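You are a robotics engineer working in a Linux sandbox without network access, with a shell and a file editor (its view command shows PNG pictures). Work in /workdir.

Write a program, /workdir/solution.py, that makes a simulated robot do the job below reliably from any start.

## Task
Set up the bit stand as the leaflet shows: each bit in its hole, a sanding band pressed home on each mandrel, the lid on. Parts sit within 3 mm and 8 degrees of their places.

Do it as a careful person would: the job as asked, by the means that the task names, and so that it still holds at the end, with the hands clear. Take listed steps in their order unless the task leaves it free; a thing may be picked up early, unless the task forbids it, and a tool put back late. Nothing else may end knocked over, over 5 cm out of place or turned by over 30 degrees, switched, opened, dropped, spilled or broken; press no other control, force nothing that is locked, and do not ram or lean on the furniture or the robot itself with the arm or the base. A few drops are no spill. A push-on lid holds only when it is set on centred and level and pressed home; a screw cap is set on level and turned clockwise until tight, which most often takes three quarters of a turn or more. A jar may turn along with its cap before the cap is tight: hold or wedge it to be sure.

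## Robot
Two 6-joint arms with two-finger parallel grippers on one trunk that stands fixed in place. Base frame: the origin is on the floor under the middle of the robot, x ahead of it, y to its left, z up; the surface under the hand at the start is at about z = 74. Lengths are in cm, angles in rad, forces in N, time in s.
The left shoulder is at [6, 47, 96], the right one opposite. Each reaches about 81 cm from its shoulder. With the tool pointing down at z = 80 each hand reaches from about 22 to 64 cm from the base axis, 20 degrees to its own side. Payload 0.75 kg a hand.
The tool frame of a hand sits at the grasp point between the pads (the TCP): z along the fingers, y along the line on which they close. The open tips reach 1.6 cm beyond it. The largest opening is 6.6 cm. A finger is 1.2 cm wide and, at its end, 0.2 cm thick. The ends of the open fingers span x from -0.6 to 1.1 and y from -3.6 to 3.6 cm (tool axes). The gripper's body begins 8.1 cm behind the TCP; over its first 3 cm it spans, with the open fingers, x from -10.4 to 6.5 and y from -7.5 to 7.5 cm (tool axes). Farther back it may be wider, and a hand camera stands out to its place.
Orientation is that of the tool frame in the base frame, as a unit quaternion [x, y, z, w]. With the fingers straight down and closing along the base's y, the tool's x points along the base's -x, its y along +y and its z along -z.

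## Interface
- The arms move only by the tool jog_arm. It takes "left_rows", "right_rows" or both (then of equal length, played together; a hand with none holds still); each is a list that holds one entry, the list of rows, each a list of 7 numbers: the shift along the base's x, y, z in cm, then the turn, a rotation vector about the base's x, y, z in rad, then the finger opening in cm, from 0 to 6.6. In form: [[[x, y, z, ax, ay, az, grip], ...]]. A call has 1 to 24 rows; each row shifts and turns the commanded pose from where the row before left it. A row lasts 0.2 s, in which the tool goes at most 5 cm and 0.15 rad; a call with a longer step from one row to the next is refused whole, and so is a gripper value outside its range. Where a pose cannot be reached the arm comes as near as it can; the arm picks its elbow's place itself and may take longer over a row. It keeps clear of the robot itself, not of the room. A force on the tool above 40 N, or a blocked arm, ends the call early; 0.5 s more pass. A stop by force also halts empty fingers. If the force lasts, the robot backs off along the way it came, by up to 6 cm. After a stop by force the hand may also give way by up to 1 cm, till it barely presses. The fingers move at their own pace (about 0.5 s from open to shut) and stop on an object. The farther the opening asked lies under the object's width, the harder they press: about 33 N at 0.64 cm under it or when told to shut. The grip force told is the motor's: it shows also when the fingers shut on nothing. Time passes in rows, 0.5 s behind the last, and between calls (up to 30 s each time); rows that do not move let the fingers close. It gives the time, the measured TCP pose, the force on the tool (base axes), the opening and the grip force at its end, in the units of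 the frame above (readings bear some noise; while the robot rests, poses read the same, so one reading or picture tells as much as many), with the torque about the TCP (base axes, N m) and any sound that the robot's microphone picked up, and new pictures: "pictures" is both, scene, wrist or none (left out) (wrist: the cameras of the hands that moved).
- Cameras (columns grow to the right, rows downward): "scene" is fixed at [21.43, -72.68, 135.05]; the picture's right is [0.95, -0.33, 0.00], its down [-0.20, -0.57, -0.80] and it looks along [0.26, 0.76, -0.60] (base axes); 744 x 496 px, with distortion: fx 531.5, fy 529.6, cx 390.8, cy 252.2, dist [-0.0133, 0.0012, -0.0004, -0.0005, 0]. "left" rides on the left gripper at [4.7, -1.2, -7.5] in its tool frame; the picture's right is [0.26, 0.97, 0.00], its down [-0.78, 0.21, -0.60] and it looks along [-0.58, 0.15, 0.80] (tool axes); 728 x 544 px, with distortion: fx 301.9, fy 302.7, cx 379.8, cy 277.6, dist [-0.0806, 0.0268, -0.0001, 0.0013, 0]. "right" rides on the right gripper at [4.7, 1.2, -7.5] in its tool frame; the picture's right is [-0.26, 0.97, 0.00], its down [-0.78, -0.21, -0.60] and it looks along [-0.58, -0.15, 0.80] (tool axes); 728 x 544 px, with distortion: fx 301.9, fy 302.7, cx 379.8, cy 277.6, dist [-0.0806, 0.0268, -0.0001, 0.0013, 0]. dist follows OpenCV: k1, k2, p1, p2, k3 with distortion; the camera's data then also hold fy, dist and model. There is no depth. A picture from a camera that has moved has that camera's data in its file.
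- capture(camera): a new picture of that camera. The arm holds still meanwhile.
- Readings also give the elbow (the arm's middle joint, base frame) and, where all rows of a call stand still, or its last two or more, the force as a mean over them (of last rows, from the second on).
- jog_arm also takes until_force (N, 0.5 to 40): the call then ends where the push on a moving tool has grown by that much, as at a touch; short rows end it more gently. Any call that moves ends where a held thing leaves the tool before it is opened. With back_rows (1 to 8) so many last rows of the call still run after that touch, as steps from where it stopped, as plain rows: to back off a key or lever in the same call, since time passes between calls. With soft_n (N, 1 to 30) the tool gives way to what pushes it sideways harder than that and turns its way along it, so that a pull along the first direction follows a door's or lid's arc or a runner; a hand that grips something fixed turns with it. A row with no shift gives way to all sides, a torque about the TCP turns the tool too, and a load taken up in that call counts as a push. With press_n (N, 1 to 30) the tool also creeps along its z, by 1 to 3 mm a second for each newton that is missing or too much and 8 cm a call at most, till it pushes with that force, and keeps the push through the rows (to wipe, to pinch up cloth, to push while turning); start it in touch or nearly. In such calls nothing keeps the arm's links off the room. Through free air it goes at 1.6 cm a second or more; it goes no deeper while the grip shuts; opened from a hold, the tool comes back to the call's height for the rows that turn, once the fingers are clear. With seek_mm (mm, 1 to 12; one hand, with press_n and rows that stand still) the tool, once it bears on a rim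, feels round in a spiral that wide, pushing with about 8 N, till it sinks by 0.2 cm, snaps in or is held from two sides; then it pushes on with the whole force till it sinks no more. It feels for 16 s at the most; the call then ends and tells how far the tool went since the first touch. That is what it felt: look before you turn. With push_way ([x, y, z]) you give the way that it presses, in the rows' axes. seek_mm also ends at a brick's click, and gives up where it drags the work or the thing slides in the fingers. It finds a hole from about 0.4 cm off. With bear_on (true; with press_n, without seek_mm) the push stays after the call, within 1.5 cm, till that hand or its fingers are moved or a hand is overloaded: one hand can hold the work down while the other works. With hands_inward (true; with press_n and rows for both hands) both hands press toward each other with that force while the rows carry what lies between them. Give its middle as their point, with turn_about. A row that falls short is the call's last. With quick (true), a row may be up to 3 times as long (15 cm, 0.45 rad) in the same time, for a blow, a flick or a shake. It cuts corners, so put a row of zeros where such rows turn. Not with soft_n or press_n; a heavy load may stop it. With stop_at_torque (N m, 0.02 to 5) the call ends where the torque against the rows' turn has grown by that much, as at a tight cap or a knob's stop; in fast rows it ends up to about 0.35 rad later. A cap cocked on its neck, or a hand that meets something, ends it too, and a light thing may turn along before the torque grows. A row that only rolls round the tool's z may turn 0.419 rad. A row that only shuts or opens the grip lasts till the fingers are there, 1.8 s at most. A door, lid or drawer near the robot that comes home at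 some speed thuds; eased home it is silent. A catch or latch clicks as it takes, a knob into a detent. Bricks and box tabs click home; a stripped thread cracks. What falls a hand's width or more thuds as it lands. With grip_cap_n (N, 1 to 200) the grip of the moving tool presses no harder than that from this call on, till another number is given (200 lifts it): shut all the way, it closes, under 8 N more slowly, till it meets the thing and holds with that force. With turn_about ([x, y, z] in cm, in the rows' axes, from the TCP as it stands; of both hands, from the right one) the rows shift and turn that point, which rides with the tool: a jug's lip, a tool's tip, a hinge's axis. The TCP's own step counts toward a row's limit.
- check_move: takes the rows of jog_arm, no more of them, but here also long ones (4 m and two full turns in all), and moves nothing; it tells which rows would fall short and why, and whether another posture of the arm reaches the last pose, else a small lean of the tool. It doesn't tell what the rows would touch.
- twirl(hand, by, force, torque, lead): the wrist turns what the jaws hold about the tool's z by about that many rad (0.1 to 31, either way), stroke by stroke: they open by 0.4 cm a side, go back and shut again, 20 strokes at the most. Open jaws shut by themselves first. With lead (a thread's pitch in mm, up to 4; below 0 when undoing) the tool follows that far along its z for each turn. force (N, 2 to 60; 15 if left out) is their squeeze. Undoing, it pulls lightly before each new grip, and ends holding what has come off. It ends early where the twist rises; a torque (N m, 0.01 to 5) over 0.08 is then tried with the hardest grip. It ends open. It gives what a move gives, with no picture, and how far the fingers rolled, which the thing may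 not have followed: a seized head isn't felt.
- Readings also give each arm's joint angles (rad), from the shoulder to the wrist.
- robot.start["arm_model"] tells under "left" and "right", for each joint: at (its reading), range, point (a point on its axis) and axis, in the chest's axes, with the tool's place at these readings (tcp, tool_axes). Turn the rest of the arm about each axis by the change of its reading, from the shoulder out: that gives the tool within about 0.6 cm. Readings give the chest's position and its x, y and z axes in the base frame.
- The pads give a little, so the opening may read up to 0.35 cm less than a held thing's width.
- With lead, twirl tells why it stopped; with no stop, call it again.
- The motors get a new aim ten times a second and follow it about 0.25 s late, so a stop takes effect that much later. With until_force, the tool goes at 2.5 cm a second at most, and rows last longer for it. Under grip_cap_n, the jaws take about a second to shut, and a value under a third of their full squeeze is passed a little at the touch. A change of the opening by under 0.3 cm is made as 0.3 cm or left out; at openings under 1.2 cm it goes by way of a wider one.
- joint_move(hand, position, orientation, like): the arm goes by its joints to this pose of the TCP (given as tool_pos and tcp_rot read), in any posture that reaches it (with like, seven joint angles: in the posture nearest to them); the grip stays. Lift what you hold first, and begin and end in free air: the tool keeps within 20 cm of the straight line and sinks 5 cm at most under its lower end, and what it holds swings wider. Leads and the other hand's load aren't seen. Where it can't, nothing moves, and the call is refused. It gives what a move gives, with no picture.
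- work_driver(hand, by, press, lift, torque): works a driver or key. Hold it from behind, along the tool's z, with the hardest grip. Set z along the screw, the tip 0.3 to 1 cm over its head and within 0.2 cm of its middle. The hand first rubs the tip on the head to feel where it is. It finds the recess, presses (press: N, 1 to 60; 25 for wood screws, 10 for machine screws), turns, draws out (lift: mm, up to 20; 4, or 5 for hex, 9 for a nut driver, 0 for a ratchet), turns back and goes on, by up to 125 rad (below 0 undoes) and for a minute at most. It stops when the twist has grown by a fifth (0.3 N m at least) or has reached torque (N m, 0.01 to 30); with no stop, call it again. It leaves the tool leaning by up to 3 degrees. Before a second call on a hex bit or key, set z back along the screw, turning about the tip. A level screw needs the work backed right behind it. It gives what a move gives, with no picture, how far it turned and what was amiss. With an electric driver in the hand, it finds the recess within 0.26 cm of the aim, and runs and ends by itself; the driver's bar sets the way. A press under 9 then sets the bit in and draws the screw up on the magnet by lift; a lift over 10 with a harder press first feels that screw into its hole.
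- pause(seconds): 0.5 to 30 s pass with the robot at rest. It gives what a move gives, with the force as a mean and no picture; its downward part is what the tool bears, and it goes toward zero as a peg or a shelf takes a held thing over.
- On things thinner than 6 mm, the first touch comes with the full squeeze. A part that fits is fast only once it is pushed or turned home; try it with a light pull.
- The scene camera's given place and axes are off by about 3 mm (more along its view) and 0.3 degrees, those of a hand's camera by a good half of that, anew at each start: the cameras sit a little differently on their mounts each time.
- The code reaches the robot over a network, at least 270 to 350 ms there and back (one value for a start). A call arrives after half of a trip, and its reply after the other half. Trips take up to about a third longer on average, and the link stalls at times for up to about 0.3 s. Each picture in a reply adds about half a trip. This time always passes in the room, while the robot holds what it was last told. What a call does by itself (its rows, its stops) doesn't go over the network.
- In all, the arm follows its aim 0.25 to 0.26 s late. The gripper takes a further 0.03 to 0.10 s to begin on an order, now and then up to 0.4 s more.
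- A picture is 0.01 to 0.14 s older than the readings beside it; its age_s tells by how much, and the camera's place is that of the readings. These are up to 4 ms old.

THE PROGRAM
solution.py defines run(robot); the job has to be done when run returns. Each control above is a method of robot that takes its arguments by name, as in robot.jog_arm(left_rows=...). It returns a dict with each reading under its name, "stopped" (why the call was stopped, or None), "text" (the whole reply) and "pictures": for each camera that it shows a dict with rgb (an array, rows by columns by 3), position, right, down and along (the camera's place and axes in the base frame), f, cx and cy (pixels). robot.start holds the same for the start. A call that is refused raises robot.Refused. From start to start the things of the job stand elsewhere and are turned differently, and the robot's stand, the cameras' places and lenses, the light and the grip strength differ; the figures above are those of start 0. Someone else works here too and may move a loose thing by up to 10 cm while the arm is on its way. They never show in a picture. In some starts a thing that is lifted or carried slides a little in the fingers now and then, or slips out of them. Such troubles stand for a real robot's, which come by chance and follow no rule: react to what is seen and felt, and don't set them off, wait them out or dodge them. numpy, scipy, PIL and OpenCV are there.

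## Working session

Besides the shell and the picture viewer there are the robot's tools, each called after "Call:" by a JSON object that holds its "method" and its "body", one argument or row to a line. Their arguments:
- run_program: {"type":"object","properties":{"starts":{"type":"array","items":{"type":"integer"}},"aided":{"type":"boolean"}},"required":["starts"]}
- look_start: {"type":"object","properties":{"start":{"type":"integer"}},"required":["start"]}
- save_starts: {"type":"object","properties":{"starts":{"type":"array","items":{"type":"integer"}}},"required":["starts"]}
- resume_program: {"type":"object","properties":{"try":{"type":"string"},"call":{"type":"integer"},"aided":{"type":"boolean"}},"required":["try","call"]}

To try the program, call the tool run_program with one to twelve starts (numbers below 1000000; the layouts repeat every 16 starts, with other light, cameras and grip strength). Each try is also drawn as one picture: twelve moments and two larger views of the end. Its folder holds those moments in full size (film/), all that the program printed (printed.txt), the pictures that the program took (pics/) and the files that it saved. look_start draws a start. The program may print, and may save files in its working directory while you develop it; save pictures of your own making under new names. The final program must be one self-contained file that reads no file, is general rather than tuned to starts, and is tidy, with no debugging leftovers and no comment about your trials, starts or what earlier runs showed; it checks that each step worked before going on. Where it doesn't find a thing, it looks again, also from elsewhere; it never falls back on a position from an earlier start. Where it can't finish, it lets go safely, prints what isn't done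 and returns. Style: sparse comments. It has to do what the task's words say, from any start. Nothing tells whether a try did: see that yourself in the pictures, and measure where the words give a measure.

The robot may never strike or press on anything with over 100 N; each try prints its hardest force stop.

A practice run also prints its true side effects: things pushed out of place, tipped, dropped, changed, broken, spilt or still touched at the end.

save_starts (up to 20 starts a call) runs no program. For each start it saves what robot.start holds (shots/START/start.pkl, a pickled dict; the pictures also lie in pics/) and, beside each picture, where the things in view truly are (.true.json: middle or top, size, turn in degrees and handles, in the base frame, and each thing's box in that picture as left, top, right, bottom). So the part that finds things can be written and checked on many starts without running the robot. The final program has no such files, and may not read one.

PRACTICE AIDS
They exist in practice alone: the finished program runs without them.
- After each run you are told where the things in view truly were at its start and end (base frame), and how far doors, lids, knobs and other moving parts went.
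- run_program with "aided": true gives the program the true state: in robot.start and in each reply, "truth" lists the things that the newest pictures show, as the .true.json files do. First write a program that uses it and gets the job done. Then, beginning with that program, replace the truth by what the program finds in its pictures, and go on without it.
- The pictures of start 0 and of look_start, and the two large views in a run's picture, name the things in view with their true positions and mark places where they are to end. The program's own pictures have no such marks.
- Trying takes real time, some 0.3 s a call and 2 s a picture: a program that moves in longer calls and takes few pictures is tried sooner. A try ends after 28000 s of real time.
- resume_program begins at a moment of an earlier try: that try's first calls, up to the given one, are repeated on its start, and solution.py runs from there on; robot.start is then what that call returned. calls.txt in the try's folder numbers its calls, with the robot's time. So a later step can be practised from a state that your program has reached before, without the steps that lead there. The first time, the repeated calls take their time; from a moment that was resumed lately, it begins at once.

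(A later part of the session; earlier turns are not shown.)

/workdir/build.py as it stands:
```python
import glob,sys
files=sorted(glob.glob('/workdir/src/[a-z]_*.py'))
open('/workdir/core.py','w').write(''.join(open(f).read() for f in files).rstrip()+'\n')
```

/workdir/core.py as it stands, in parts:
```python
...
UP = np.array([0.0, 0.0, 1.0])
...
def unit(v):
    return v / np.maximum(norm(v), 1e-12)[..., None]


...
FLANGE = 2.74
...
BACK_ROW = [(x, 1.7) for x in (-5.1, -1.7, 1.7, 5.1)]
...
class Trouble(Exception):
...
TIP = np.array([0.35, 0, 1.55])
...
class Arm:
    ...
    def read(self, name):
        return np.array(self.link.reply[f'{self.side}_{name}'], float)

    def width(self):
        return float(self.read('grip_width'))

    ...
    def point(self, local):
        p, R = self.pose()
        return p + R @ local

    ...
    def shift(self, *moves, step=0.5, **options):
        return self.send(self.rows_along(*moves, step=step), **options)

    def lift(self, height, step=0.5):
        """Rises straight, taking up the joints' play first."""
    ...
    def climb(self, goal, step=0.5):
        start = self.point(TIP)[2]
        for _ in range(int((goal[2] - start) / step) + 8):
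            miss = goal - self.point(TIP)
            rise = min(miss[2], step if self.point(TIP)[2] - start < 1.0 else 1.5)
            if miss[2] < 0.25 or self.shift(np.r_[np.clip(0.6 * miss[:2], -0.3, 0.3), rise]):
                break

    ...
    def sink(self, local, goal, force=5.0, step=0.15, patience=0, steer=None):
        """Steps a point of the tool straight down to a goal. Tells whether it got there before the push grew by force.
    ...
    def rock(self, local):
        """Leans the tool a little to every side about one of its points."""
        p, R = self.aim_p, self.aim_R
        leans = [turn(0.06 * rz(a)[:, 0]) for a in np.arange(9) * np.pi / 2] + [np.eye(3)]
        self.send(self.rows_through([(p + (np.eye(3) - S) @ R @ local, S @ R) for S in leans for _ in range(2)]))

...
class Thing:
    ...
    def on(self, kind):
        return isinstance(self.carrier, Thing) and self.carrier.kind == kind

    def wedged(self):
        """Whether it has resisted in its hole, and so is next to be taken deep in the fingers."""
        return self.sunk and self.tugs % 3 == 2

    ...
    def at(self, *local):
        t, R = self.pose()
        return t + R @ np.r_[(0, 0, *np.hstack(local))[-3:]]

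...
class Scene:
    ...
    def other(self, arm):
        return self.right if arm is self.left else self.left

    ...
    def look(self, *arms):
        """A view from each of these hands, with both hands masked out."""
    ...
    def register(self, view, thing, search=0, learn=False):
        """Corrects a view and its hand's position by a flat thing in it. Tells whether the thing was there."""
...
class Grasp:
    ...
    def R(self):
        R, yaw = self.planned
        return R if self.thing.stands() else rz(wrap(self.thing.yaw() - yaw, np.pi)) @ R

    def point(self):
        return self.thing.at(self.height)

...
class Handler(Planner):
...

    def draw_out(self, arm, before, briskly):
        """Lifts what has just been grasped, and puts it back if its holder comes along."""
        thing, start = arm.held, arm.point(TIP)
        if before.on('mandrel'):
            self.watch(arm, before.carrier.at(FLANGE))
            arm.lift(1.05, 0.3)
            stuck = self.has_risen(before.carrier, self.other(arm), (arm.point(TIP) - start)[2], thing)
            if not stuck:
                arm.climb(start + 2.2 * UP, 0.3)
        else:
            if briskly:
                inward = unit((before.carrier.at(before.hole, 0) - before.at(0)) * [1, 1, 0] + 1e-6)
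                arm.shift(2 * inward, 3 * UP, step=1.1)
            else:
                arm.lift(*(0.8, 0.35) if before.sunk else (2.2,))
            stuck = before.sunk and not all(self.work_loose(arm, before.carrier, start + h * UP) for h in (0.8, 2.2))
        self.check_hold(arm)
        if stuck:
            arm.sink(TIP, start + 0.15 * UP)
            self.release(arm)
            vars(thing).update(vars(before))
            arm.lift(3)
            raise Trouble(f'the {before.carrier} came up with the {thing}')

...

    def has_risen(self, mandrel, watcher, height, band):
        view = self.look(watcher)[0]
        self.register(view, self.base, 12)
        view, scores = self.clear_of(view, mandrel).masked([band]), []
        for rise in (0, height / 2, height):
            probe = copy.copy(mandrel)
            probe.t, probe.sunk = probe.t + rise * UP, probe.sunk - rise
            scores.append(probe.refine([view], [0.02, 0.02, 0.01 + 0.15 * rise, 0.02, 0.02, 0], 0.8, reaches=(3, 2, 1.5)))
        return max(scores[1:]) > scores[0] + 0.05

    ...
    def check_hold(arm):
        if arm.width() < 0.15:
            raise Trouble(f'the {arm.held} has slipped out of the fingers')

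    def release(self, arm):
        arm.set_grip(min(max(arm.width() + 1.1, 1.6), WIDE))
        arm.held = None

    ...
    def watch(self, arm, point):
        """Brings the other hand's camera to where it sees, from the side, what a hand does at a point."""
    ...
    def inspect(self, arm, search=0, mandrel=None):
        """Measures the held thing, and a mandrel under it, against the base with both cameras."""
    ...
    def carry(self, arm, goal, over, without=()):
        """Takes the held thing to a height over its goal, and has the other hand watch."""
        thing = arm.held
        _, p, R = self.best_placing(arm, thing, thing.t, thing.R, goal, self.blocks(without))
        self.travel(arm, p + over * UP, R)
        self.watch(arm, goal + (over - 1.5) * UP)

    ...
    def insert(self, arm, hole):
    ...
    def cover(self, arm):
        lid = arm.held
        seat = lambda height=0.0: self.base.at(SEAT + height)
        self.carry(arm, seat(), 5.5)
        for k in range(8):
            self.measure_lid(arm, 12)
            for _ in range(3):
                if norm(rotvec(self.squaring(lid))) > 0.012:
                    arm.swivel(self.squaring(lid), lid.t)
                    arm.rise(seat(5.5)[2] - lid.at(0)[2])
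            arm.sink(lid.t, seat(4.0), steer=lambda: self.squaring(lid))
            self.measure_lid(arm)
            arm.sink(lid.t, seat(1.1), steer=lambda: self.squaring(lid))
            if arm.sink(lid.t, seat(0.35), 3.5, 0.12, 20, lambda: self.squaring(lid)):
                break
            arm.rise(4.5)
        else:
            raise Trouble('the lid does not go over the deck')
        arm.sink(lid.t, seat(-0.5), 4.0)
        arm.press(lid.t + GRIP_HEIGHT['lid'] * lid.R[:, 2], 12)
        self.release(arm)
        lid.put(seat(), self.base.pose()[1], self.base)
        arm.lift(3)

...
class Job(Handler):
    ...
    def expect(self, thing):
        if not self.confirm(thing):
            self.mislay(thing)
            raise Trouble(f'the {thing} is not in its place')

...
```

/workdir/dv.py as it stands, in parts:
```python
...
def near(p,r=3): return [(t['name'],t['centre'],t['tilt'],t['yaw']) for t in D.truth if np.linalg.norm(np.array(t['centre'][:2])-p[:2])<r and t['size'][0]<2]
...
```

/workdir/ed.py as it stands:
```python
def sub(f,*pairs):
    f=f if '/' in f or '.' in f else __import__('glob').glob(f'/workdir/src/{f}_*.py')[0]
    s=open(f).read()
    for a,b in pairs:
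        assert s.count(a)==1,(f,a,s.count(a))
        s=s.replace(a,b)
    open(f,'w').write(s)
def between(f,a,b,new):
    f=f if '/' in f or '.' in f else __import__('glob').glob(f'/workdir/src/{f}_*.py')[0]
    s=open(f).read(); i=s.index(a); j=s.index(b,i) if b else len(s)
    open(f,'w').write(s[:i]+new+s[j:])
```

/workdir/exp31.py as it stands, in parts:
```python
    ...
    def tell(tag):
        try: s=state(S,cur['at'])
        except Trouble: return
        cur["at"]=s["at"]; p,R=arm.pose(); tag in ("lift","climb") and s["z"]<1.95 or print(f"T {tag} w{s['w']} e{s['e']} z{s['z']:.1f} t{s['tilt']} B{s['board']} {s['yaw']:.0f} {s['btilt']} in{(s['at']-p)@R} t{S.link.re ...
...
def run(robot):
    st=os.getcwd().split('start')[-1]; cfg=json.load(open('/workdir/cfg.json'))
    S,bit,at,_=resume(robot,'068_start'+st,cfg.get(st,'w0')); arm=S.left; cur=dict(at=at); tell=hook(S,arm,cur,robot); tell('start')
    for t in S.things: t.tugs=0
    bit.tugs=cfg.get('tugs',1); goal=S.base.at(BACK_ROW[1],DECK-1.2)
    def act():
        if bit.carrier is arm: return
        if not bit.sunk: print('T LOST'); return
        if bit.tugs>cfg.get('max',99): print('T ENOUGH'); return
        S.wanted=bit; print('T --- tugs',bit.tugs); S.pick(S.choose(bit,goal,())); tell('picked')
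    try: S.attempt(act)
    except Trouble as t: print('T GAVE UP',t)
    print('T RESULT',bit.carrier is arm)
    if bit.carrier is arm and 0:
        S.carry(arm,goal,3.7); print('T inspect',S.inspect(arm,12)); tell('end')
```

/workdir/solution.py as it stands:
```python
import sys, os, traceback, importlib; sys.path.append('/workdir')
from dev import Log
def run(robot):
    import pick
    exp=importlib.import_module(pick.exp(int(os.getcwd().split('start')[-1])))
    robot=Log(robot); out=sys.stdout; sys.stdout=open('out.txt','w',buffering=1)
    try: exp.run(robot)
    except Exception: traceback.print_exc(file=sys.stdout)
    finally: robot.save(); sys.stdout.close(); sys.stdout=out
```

```bash
cd /workdir && python - <<'EOF'
from ed import sub, between
between('h',"    def draw_out(self, arm, before, briskly):","    def has_risen(",'''    def draw_out(self, arm, before, wedged):
        """Lifts what has just been grasped, and puts it back if its holder comes along."""
        thing, start, stuck = arm.held, arm.point(TIP), False
        if before.on('mandrel'):
            self.watch(arm, before.carrier.at(FLANGE))
            arm.lift(1.05, 0.3)
            stuck = self.has_risen(before.carrier, self.other(arm), (arm.point(TIP) - start)[2], thing)
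            if not stuck:
                arm.climb(start + 2.2 * UP, 0.3)
        elif wedged:
            inward = unit((before.carrier.at(before.hole, 0) - before.at(0)) * [1, 1, 0] + 1e-6)
            arm.shift(2 * inward, 3 * UP, step=1.1)
            stuck = not self.work_loose(arm, before.carrier, start + 2.2 * UP, 0)
        elif before.sunk:
            arm.lift(0.8, 0.35)
            stuck = not all(self.work_loose(arm, before.carrier, start + h * UP, 3) for h in (0.8, 2.2))
        else:
            arm.lift(2.2)
        self.check_hold(arm)
        if stuck:
            arm.sink(TIP, start + 0.15 * UP)
            self.release(arm)
            vars(thing).update(vars(before))
            arm.lift(3)
            raise Trouble(f'the {before.carrier} came up with the {thing}')

    def work_loose(self, arm, holder, goal, rocks):
        """Draws a bit up to a goal, and rocks it while its holder hangs on. Tells whether the holder stayed down."""
        bias = arm.bias
        for k in range(rocks + 1):
            if k:
                arm.rock(arm.held.t + arm.held.R[:, 2])
            arm.climb(goal)
            down = self.register(self.look(arm)[0], holder, 24 * (k > 0 or not rocks)) and bias[2] - arm.bias[2] < 0.35
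            arm.bias = bias
            self.check_hold(arm)
            if down:
                return True
        return False

''')
sub('e',("return self.sunk and self.tugs % 3 == 2","return self.sunk and self.tugs > 1 and self.tugs % 3 != 1"))
sub('i',("""        for k in range(8):
            try:
                self.unrest = 0.08 * k""","""        for k in range(12):
            try:
                self.unrest = 0.08 * min(k, 7)"""))
s=open('exp31.py').read()
s=s.replace("""    if bit.carrier is arm and 0:
        S.carry(arm,goal,3.7); print('T inspect',S.inspect(arm,12)); tell('end')""","""    if bit.carrier is arm and arm.width()>0.15:
        S.insert(arm,BACK_ROW[1]); S.expect(bit); print('T INSERTED',bit.at(2.05),near(bit.at(2)))""")
open('exp31.py','w').write(s)
EOF
python build.py; echo '{"tugs":2,"max":6}' > cfg.json
```

```text
(no output)
```

Call:
{"method": "resume_program", "body": {
  "try": "068_start5",
  "call": 505,
  "aided": true
}}

```text
start 5: the program ran to its end; ended at 998 s after 77 calls; force stops 0; side effects: none; picture: runs/078_start5/film.png
truly, at the start (base frame, cm): bit stand base middle [48.2, 2.4, 75.3], turned -34.0 degrees; ceramic flame bit middle [52.9, 24.8, 77.1], turned -81.0 degrees; carbide barrel bit middle [47.7, 31.3, 77.0], turned -81.0 degrees; silicone polisher bit middle [49.5, 20.7, 77.2], turned -81.0 degrees; nylon brush bit middle [52.2, 28.4, 77.1], turned -81.0 degrees; band mandrel middle [48.3, 27.7, 77.0], turned -81.0 degrees; band mandrel middle [48.9, 24.2, 77.0], turned -81.0 degrees; band mandrel middle [51.7, 31.9, 77.0], turned -81.0 degrees; band mandrel middle [53.5, 21.3, 77.0], turned -81.0 degrees; bit stand lid middle [52.7, -32.0, 77.7], turned -97.0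 degrees; brown sanding band middle [35.3, -10.2, 74.4], turned 22.0 degrees; yellow sanding band middle [52.7, -19.7, 75.2], turned 103.0 degrees; pink sanding band middle [42.8, -21.1, 75.2], turned -142.0 degrees; blue sanding band middle [48.8, -11.1, 74.4], turned 46.0 degrees; bit board middle [50.6, 26.3, 75.2], turned -81.0 degrees; band board middle [48.8, -27.6, 74.6], turned -85.0 degrees
truly, at the end (base frame, cm): bit stand base middle [48.2, 2.4, 75.3], turned -34.0 degrees; ceramic flame bit middle [52.2, 25.4, 77.1], turned -93.0 degrees; carbide barrel bit middle [47.2, 30.5, 76.7], turned 88.0 degrees; silicone polisher bit middle [48.5, 21.4, 77.2], turned -89.0 degrees; nylon brush bit middle [51.6, 29.0, 77.1], turned -75.0 degrees; band mandrel middle [47.6, 28.5, 77.0], turned -79.0 degrees; band mandrel middle [48.0, 24.9, 77.0], turned -79.0 degrees; band mandrel middle [51.0, 32.6, 77.0], turned -90.0 degrees; band mandrel middle [52.5, 21.9, 77.0], turned -81.0 degrees; bit stand lid middle [52.7, -32.0, 77.7], turned -97.0 degrees; brown sanding band middle [35.3, -10.2, 74.4], turned 22.0 degrees; yellow sanding band middle [52.7, -19.7, 75.2], turned 103.0 degrees; pink sanding band middle [42.8, -21.1, 75.2], turned -142.0 degrees; blue sanding band middle [48.8, -11.1, 74.4], turned 46.0 degrees; band board middle [48.8, -27.6, 74.6], turned -85.0 degrees; bit board middle [49.8, 26.9, 75.2], turned -83.0 degrees
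```

Call:
{"method": "resume_program", "body": {
  "try": "068_start11",
  "call": 873,
  "aided": true
}}

```text
start 11: the program ran to its end; ended at 1776 s after 375 calls; force stops 0; side effects: none; picture: runs/079_start11/film.png
truly, at the start (base frame, cm): bit stand base middle [46.8, 11.3, 75.3], turned -92.0 degrees; ceramic flame bit middle [53.0, 29.8, 77.1], turned -81.0 degrees; carbide barrel bit middle [47.9, 36.3, 77.0], turned -81.0 degrees; silicone polisher bit middle [49.6, 25.6, 77.2], turned -81.0 degrees; nylon brush bit middle [52.4, 33.4, 77.1], turned -81.0 degrees; band mandrel middle [48.5, 32.7, 77.0], turned -81.0 degrees; band mandrel middle [49.1, 29.2, 77.0], turned -81.0 degrees; band mandrel middle [51.9, 36.9, 77.0], turned -81.0 degrees; band mandrel middle [53.6, 26.2, 77.0], turned -81.0 degrees; bit stand lid middle [53.2, -27.9, 77.7], turned 77.0 degrees; brown sanding band middle [50.3, -6.4, 74.4], turned -155.0 degrees; yellow sanding band middle [55.5, 13.3, 74.4], turned 96.0 degrees; pink sanding band middle [46.9, -6.3, 74.4], turned -55.0 degrees; blue sanding band middle [45.5, -12.9, 74.4], turned -23.0 degrees; bit board middle [50.8, 31.2, 75.2], turned -81.0 degrees; band board middle [48.7, -26.3, 74.6], turned -89.0 degrees
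truly, at the end (base frame, cm): bit stand base middle [46.8, 11.3, 75.3], turned -92.0 degrees; ceramic flame bit middle [56.3, 25.7, 77.1], turned -163.0 degrees; carbide barrel bit middle [61.4, 32.2, 77.0], turned -36.0 degrees; silicone polisher bit middle [51.4, 27.9, 77.2], turned -150.0 degrees; nylon brush bit middle [59.7, 27.1, 77.1], turned -133.0 degrees; band mandrel middle [60.6, 35.1, 75.2], turned 99.0 degrees; band mandrel middle [54.7, 29.3, 77.0], turned 152.0 degrees; band mandrel middle [62.9, 28.7, 77.0], turned -149.0 degrees; band mandrel middle [51.2, 26.0, 76.8], turned -38.0 degrees; bit stand lid middle [53.2, -27.9, 77.7], turned 77.0 degrees; brown sanding band middle [50.3, -6.4, 74.4], turned -155.0 degrees; yellow sanding band middle [55.5, 13.3, 74.4], turned 96.0 degrees; pink sanding band middle [46.9, -6.3, 74.4], turned -55.0 degrees; blue sanding band middle [45.5, -12.9, 74.4], turned -23.0 degrees; bit board middle [57.2, 28.2, 75.2], turned -156.0 degrees; band board middle [48.7, -26.3, 74.6], turned -89.0 degrees
```

Call:
{"method": "resume_program", "body": {
  "try": "068_start6",
  "call": 445,
  "aided": true
}}

```text
start 6: the program ran to its end; ended at 1205 s after 278 calls; force stops 0; side effects: none; picture: runs/080_start6/film.png
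truly, at the start (base frame, cm): bit stand base middle [48.1, 2.4, 75.3], turned 8.0 degrees; ceramic flame bit middle [51.7, 25.7, 77.1], turned -81.0 degrees; carbide barrel bit middle [46.6, 32.2, 77.0], turned -81.0 degrees; silicone polisher bit middle [48.2, 21.5, 77.2], turned -81.0 degrees; nylon brush bit middle [51.0, 29.3, 77.1], turned -81.0 degrees; band mandrel middle [47.1, 28.6, 77.0], turned -81.0 degrees; band mandrel middle [47.7, 25.0, 77.0], turned -81.0 degrees; band mandrel middle [50.5, 32.8, 77.0], turned -81.0 degrees; band mandrel middle [52.2, 22.1, 77.0], turned -81.0 degrees; bit stand lid middle [53.3, -26.4, 77.7], turned -88.0 degrees; brown sanding band middle [43.1, -39.6, 74.4], turned 111.0 degrees; yellow sanding band middle [46.9, -17.7, 75.2], turned -7.0 degrees; pink sanding band middle [43.2, -16.0, 74.6], turned -2.0 degrees; blue sanding band middle [51.4, -11.8, 74.4], turned 26.0 degrees; band board middle [50.3, -26.5, 74.6], turned -88.0 degrees; bit board middle [49.4, 27.1, 75.2], turned -81.0 degrees
truly, at the end (base frame, cm): bit stand base middle [48.1, 2.4, 75.3], turned 8.0 degrees; ceramic flame bit middle [47.7, 32.2, 77.1], turned 25.0 degrees; carbide barrel bit middle [41.0, 37.4, 77.0], turned -49.0 degrees; silicone polisher bit middle [45.1, 27.5, 77.2], turned -122.0 degrees; nylon brush bit middle [46.4, 35.6, 77.1], turned 59.0 degrees; band mandrel middle [42.6, 34.2, 77.0], turned -83.0 degrees; band mandrel middle [43.9, 30.8, 77.0], turned -92.0 degrees; band mandrel middle [45.0, 38.9, 77.0], turned -46.0 degrees; band mandrel middle [48.8, 28.8, 77.0], turned 74.0 degrees; bit stand lid middle [53.3, -26.4, 77.7], turned -88.0 degrees; brown sanding band middle [43.1, -39.6, 74.4], turned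 111.0 degrees; yellow sanding band middle [46.9, -17.7, 75.2], turned -7.0 degrees; pink sanding band middle [43.2, -16.0, 74.6], turned -2.0 degrees; blue sanding band middle [51.4, -11.8, 74.4], turned 26.0 degrees; bit board middle [45.1, 33.2, 75.2], turned -69.0 degrees; band board middle [50.3, -26.5, 74.6], turned -88.0 degrees
```

```bash
cd /workdir; for d in $(ls -d runs/07[8-9]* runs/08*); do echo $d; grep -E "^(T|Trying|Traceback|  File|[A-Za-z.]*(Error|Trouble))" $d/out.txt; done
```

```text
runs/078_start5
T start w2.0 e[-0.2  0.2] z1.7 t19 B[49.9 25.9 75.2] -76 0 in[ 5.36 -0.32 15.31] t848 
T --- tugs 2
T set_grip w0.44 e[0.   0.18] z1.9 t11 B[49.7 26.1 75.4] -78 1 in[ 0.34 -0.23  1.28] t882 
T drag w0.34 e[-0.45  0.3 ] z4.0 t4 B[49.8 26.9 75.2] -83 0 in[ 0.23 -0.17  1.23] t884 
T climb w0.34 e[-0.18  0.07] z4.5 t4 B[49.8 26.9 75.2] -83 0 in[ 0.32 -0.18  1.22] t886 
T set_grip w1.59 e[ 1.51 -0.14] z1.5 t90 B[49.8 26.9 75.2] -83 0 in[ 0.24 -0.94  2.32] t905 
Trying again: the board came up with the carbide.
T LOST
T RESULT False
runs/079_start11
T start w1.96 e[ 0.24 -0.19] z1.7 t19 B[53.9 29.8 75.2] -86 0 in[-1.63  5.88 19.23] t1272 
T --- tugs 2
T set_grip w0.7 e[0.14 0.  ] z1.8 t15 B[54.  29.7 75.3] -89 1 in[ 1.01 -0.54  1.36] t1368 
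T drag w0.7 e[-0.07 -0.13] z2.2 t13 B[53.2 28.7 75.9] -96 5 in[ 0.73 -0.55  1.27] t1370 
T climb w0.73 e[-0.26 -0.01] z2.6 t8 B[54.8 28.7 76.6] -107 9 in[ 0.64 -0.77  1.46] t1372 
T set_grip w1.6 e[-0.11  0.14] z1.8 t4 B[55.6 29.5 75.2] -114 0 in[ 2.28 -1.05  2.6 ] t1386 
Trying again: the board came up with the mandrel.
T --- tugs 3
T set_grip w0.7 e[-0.11  0.14] z1.8 t4 B[55.6 29.3 75.2] -115 0 in[ 0.29 -0.8   1.46] t1442 
T drag w0.56 e[-0.34 -0.1 ] z2.3 t8 B[54.7 28.9 76.3] -130 6 in[ 0.15 -0.84  1.13] t1444 
T climb w0.59 e[-0.38 -0.23] z2.7 t12 B[55.7 28.4 77.1] -135 12 in[ 0.27 -0.98  1.08] t1446 
T set_grip w1.6 e[-0.25  0.13] z1.8 t2 B[56.1 29.1 75.2] -145 0 in[ 3.04 -1.27  2.08] t1461 
Trying again: the board came up with the mandrel.
T --- tugs 4
T set_grip w0.59 e[-0.2   0.16] z1.8 t0 B[56.2 28.9 75.2] -146 0 in[ 0.23 -0.67  2.48] t1560 
T set_grip w0.59 e[-0.24  0.25] z1.8 t0 B[56.2 28.9 75.2] -147 0 in[ 0.2  -0.72  2.46] t1561 
T set_grip w0.53 e[-0.24  0.29] z1.8 t0 B[56.6 28.8 75.2] -151 0 in[ 0.16 -0.63  2.51] t1562 
Trying again: the mandrel has slipped out of the fingers.
T --- tugs 5
T set_grip w0.64 e[-0.31  0.33] z1.8 t9 B[56.1 29.7 75.2] -156 0 in[-0.21 -0.7   1.7 ] t1624 
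T drag w0.67 e[-0.3   0.29] z2.0 t14 B[56.9 28.6 75.7] -157 3 in[-0.16 -0.77  1.79] t1626 
T climb w0.67 e[-0.52  0.1 ] z3.9 t6 B[57.2 28.2 75.2] -156 0 in[-0.26 -0.79  1.86] t1627 
T set_grip w1.76 e[ 0.04 -0.08] z1.9 t3 B[57.2 28.2 75.2] -156 0 in[-1.99  2.87  3.28] t1643 
Trying again: the board came up with the mandrel.
T --- tugs 6
T set_grip w0.0 e[ 0.04 -0.02] z1.8 t0 B[57.2 28.2 75.2] -156 0 in[2.07 4.16 1.28] t1710 
T set_grip w1.99 e[ 0.04 -0.02] z1.8 t0 B[57.2 28.2 75.2] -156 0 in[2.03 4.12 1.26] t1711 
Trying again: the fingers got no good hold of the mandrel.
T LOST
T RESULT False
runs/080_start6
T start w2.04 e[ 0.21 -0.28] z1.8 t1 B[52.1 26.6 75.2] -73 0 in[ 2.34  1.36 17.04] t784 
T --- tugs 2
T set_grip w0.34 e[ 0.08 -0.35] z1.9 t1 B[52.  26.6 75.2] -73 0 in[ 0.67 -0.09  1.27] t855 
T drag w0.34 e[ 0.29 -0.39] z2.4 t5 B[51.8 28.  76.2] -78 6 in[ 1.05 -0.01  1.12] t857 
Trying again: the carbide has slipped out of the fingers.
T --- tugs 3
T set_grip w0.31 e[ 0.02 -0.29] z1.8 t1 B[50.  28.3 75.2] -75 0 in[ 0.79 -0.05  1.12] t944 
T drag w0.34 e[0.24 0.27] z2.1 t10 B[49.  30.3 76.3] -79 7 in[ 1.05 -3.62  1.34] t946 
Trying again: the carbide has slipped out of the fingers.
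T --- tugs 4
T set_grip w0.65 e[-0.02  0.02] z1.8 t2 B[47.8 30.5 75.2] -74 0 in[-2.57 -0.    3.94] t1012 
T set_grip w0.58 e[-0.02  0.02] z1.8 t3 B[47.8 30.5 75.2] -74 0 in[-2.59  0.01  3.93] t1014 
T set_grip w0.54 e[-0.02  0.02] z1.8 t3 B[47.8 30.5 75.2] -74 0 in[-2.61 -0.    3.91] t1015 
Trying again: the carbide has slipped out of the fingers.
T --- tugs 5
T set_grip w0.34 e[ 0.1  -0.35] z1.8 t2 B[48.  29.7 75.2] -78 0 in[ 0.72 -0.17  1.13] t1090 
T drag w0.31 e[0.24 0.27] z2.1 t11 B[47.1 31.8 76.4] -79 8 in[ 1.32 -3.58  1.39] t1092 
Trying again: the carbide has slipped out of the fingers.
T --- tugs 6
T set_grip w0.37 e[ 0.02 -0.07] z1.8 t1 B[46.2 32.5 75.2] -73 0 in[ 0.51 -3.64  1.46] t1174 
T drag w0.34 e[0.22 0.23] z2.1 t12 B[46.5 33.4 76.4] -76 8 in[ 1.06 -3.68  1.4 ] t1176 
T climb w0.27 e[0.26 0.38] z2.3 t15 B[46.2 33.2 76.9] -73 13 in[ 1.41 -3.63  1.45] t1177 
Trying again: the carbide has slipped out of the fingers.
T ENOUGH
T RESULT False
```

```bash
cd /workdir && grep -n -B3 -A12 "T drag" runs/078_start5/out.txt | cut -c1-170; ls runs/078_start5 | grep -E "unreg|case"; ls runs/079_start11 | grep -E "unreg|case"; ls runs/078_start5/pics | head -30
```

```text
36-   centre [1.06 1.06 0.13] [0.52 0.65 0.04] 3
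37-   grip 0 {'grip_cap_n': 200} 0.44 23.2
38-T set_grip w0.44 e[0.   0.18] z1.9 t11 B[49.7 26.1 75.4] -78 1 in[ 0.34 -0.23  1.28] t882 
39:T drag w0.34 e[-0.45  0.3 ] z4.0 t4 B[49.8 26.9 75.2] -83 0 in[ 0.23 -0.17  1.23] t884 
40-T climb w0.34 e[-0.18  0.07] z4.5 t4 B[49.8 26.9 75.2] -83 0 in[ 0.32 -0.18  1.22] t886 
41-   sink False [1.57 0.51 7.73] push 5.5 calls 14
42-   grip 1.6 {} 1.59 0.2
43-T set_grip w1.59 e[ 1.51 -0.14] z1.5 t90 B[49.8 26.9 75.2] -83 0 in[ 0.24 -0.94  2.32] t905 
44-   lift 3.0 [ 2.24 -1.54 29.38]
45-Trying again: the board came up with the carbide.
46-   lift 4.0 [ 0.51 -0.91 40.23]
47-   offset carbide [-0.76 -0.29 -0.26] 0.23 #31
48-   refine carbide 0.12 axis [0.3  0.04 0.95] t [5.39 2.43 1.06]  #32
49-   refine carbide 0.21 axis [0.18 0.21 0.96] t [5.13 2.33 1.05]  #33
50-   refine carbide 0.27 axis [-0.04  0.25  0.97] t [5.01 2.07 1.03]  #34
51-   refine carbide 0.35 axis [-0.22  0.19  0.96] t [5.16 1.74 1.06]  #35
case153.pkl
case154.pkl
case195.pkl
case51.pkl
case92.pkl
d051_unreg.jpg
d092_unreg.jpg
d153_unreg.jpg
d154_unreg.jpg
d195_unreg.jpg
558_left.json
558_left.png
560_left.json
560_left.png
569_left.json
569_left.png
579_left.json
579_left.png
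586_left.json
586_left.png
616_left.json
616_left.png
618_left.json
618_left.png
619_left.json
619_left.png
622_left.json
622_left.png
625_left.json
625_left.png
627_left.json
627_left.png
628_left.json
628_left.png
631_left.json
631_left.png
634_left.json
634_left.png
638_left.json
638_left.png
```

```bash
cd /workdir && python - <<'EOF'
from ed import sub, between
sub('h',
("not self.work_loose(arm, before.carrier, start + 2.2 * UP, 0)","not self.work_loose(arm, before.carrier, start, 2.2, 0)"),
("self.work_loose(arm, before.carrier, start + h * UP, 3) for h in (0.8, 2.2))","self.work_loose(arm, before.carrier, start, height, 3) for height in (0.8, 2.2))"),
("def work_loose(self, arm, holder, goal, rocks):","def work_loose(self, arm, holder, start, height, rocks):"),
("Draws a bit up to a goal, and rocks","Draws a bit up by a height, and rocks"),
("""            arm.climb(goal)
            down = self.register(self.look(arm)[0], holder, 24 * (k > 0 or not rocks)) and bias[2] - arm.bias[2] < 0.35
""","""            arm.climb(start + height * UP)
            down = self.register(self.look(arm)[0], holder, 24 * (k > 0 or not rocks)) and bias[2] - arm.bias[2] < 0.44 * height
"""))
EOF
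python build.py
```

```text
(no output)
```

Call:
{"method": "resume_program", "body": {
  "try": "068_start5",
  "call": 505,
  "aided": true
}}

```text
start 5: the program ran to its end; ended at 1073 s after 180 calls; force stops 0; side effects: none; picture: runs/081_start5/film.png
truly, at the start (base frame, cm): bit stand base middle [48.2, 2.4, 75.3], turned -34.0 degrees; ceramic flame bit middle [52.9, 24.8, 77.1], turned -81.0 degrees; carbide barrel bit middle [47.7, 31.3, 77.0], turned -81.0 degrees; silicone polisher bit middle [49.5, 20.7, 77.2], turned -81.0 degrees; nylon brush bit middle [52.2, 28.4, 77.1], turned -81.0 degrees; band mandrel middle [48.3, 27.7, 77.0], turned -81.0 degrees; band mandrel middle [48.9, 24.2, 77.0], turned -81.0 degrees; band mandrel middle [51.7, 31.9, 77.0], turned -81.0 degrees; band mandrel middle [53.5, 21.3, 77.0], turned -81.0 degrees; bit stand lid middle [52.7, -32.0, 77.7], turned -97.0 degrees; brown sanding band middle [35.3, -10.2, 74.4], turned 22.0 degrees; yellow sanding band middle [52.7, -19.7, 75.2], turned 103.0 degrees; pink sanding band middle [42.8, -21.1, 75.2], turned -142.0 degrees; blue sanding band middle [48.8, -11.1, 74.4], turned 46.0 degrees; bit board middle [50.6, 26.3, 75.2], turned -81.0 degrees; band board middle [48.8, -27.6, 74.6], turned -85.0 degrees
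truly, at the end (base frame, cm): bit stand base middle [48.2, 2.4, 75.3], turned -34.0 degrees; ceramic flame bit middle [52.1, 25.7, 77.1], turned -93.0 degrees; carbide barrel bit middle [47.7, 4.8, 77.0], turned -126.0 degrees; silicone polisher bit middle [48.3, 21.7, 77.2], turned -89.0 degrees; nylon brush bit middle [51.4, 29.3, 77.1], turned -73.0 degrees; band mandrel middle [47.4, 28.8, 77.0], turned -86.0 degrees; band mandrel middle [47.9, 25.2, 77.0], turned -90.0 degrees; band mandrel middle [50.9, 32.8, 77.0], turned -90.0 degrees; band mandrel middle [52.4, 22.2, 77.0], turned -75.0 degrees; bit stand lid middle [52.7, -32.0, 77.7], turned -97.0 degrees; brown sanding band middle [35.3, -10.2, 74.4], turned 22.0 degrees; yellow sanding band middle [52.7, -19.7, 75.2], turned 103.0 degrees; pink sanding band middle [42.8, -21.1, 75.2], turned -142.0 degrees; blue sanding band middle [48.8, -11.1, 74.4], turned 46.0 degrees; bit board middle [49.6, 27.2, 75.2], turned -83.0 degrees; band board middle [48.8, -27.6, 74.6], turned -85.0 degrees
```

```bash
cd /workdir; for d in $(ls -d runs/08[1-9]*); do echo $d; grep -E "^(T|Trying|Traceback|  File|[A-Za-z.]*(Error|Trouble))" $d/out.txt; sed -n '/T drag/,$p' $d/out.txt | cut -c1-150 | tail -40; done
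```

```text
runs/081_start5
T start w2.0 e[-0.2  0.2] z1.7 t19 B[49.9 25.9 75.2] -76 0 in[ 5.36 -0.32 15.31] t848 
T --- tugs 2
T set_grip w0.47 e[-0.06  0.11] z1.8 t12 B[49.6 26.2 75.4] -79 1 in[ 0.31 -0.22  1.29] t879 
T drag w0.34 e[-0.35  0.29] z3.8 t5 B[49.6 27.2 75.2] -83 0 in[ 0.21 -0.14  1.17] t881 
T climb w0.33 e[-0.26  0.18] z4.4 t4 B[49.6 27.2 75.2] -83 0 in[ 0.27 -0.16  1.22] t882 
T picked w0.33 e[-0.26  0.18] z4.4 t4 B[49.6 27.2 75.2] -83 0 in[ 0.3  -0.13  1.25] t883 
T RESULT True
T set_grip w1.62 e[ 0.   -0.03] z1.8 t3 B[49.6 27.2 75.2] -83 0 in[18.27 21.16 -2.9 ] t1062 
T INSERTED [47.82  4.93 77.05] [('carbide barrel bit', [47.7, 4.8, 77.0], 1, -126.0)]
T drag w0.34 e[-0.35  0.29] z3.8 t5 B[49.6 27.2 75.2] -83 0 in[ 0.21 -0.14  1.17] t881 
T climb w0.33 e[-0.26  0.18] z4.4 t4 B[49.6 27.2 75.2] -83 0 in[ 0.27 -0.16  1.22] t882 
T picked w0.33 e[-0.26  0.18] z4.4 t4 B[49.6 27.2 75.2] -83 0 in[ 0.3  -0.13  1.25] t883 
T RESULT True
   refine carbide 0.85 axis [-0.1   0.15  0.98] t [ 0.93 -0.11  3.09] ('R', array([-0.27,  0.04, -0.96]), 'w', 0.33, 'true', [([48.0, 4.9, 81.4], 12)]
   lift 0.7 [ 3.61 -4.81 11.28]
   sink True [ 0.08 -0.3   0.11] push -3.4 calls 4
   refine carbide 0.85 axis [-0.04  0.04  1.  ] t [ 0.87 -0.1   2.96] ('R', array([-0.22,  0.03, -0.97]), 'w', 0.33, 'true', [([47.7, 4.8, 80.1], 2)])
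   lift 1.5 [ 3.64 -3.54 19.67]
   lift 0.7 [ 3.71 -4.38 12.39]
   sink True [ 0.05  0.18 -1.45] push 0.6 calls 22
   refine carbide 0.84 axis [-0.05  0.05  1.  ] t [ 0.85 -0.09  2.94] ('R', array([-0.21,  0.02, -0.98]), 'w', 0.33, 'true', [([47.7, 4.8, 79.8], 2)])
   lift 1.5 [ 2.33 -1.6  16.94]
   lift 0.7 [ 2.29 -3.63 10.13]
   sink True [-0.2   0.06 -1.37] push -0.6 calls 13
   refine carbide 0.90 axis [-0.02  0.03  1.  ] t [ 0.85 -0.1   2.94] ('R', array([-0.21,  0.03, -0.98]), 'w', 0.33, 'true', [([47.7, 4.8, 79.8], 1)])
   sink True [-1.24  0.32 -0.76] push 1.5 calls 13
   lift 2.7 [ 1.71  0.3  27.99]
   lift 0.7 [ 2.35 -4.27  8.83]
   sink True [ 0.3   0.58 -0.09] push -1.1 calls 11
   refine carbide 0.85 axis [-0.02  0.03  1.  ] t [ 0.83 -0.09  2.94] ('R', array([-0.21,  0.03, -0.98]), 'w', 0.33, 'true', [([47.7, 4.8, 79.9], 1)])
   sink True [-0.17  0.4   0.1 ] push 2.9 calls 14
   sink True [-0.01 -0.16 -0.08] push 1.7 calls 5
   refine carbide 0.76 axis [-0.02  0.04  1.  ] t [ 0.82 -0.11  2.99] ('R', array([-0.21,  0.03, -0.98]), 'w', 0.33, 'true', [([47.7, 4.8, 78.1], 2)])
   sink True [-0.   -0.29 -0.04] push 1.8 calls 4
   grip 1.6 {} 1.62 0.1
T set_grip w1.62 e[ 0.   -0.03] z1.8 t3 B[49.6 27.2 75.2] -83 0 in[18.27 21.16 -2.9 ] t1062 
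   lift 2.0 [ 1.27 -0.06 19.82]
   refine carbide 0.92 axis [-0.01  0.03  1.  ] t [-1.68  1.7   0.99]  #37
   shown carbide True left #37
T INSERTED [47.82  4.93 77.05] [('carbide barrel bit', [47.7, 4.8, 77.0], 1, -126.0)]
```

```bash
cd /workdir && python build.py && cp core.py solution.py && cp core.py cores/core082.py && python -c "import solution" && python -m pyflakes solution.py 2>&1 | head
```

```text
python3.13: No module named pyflakes
```

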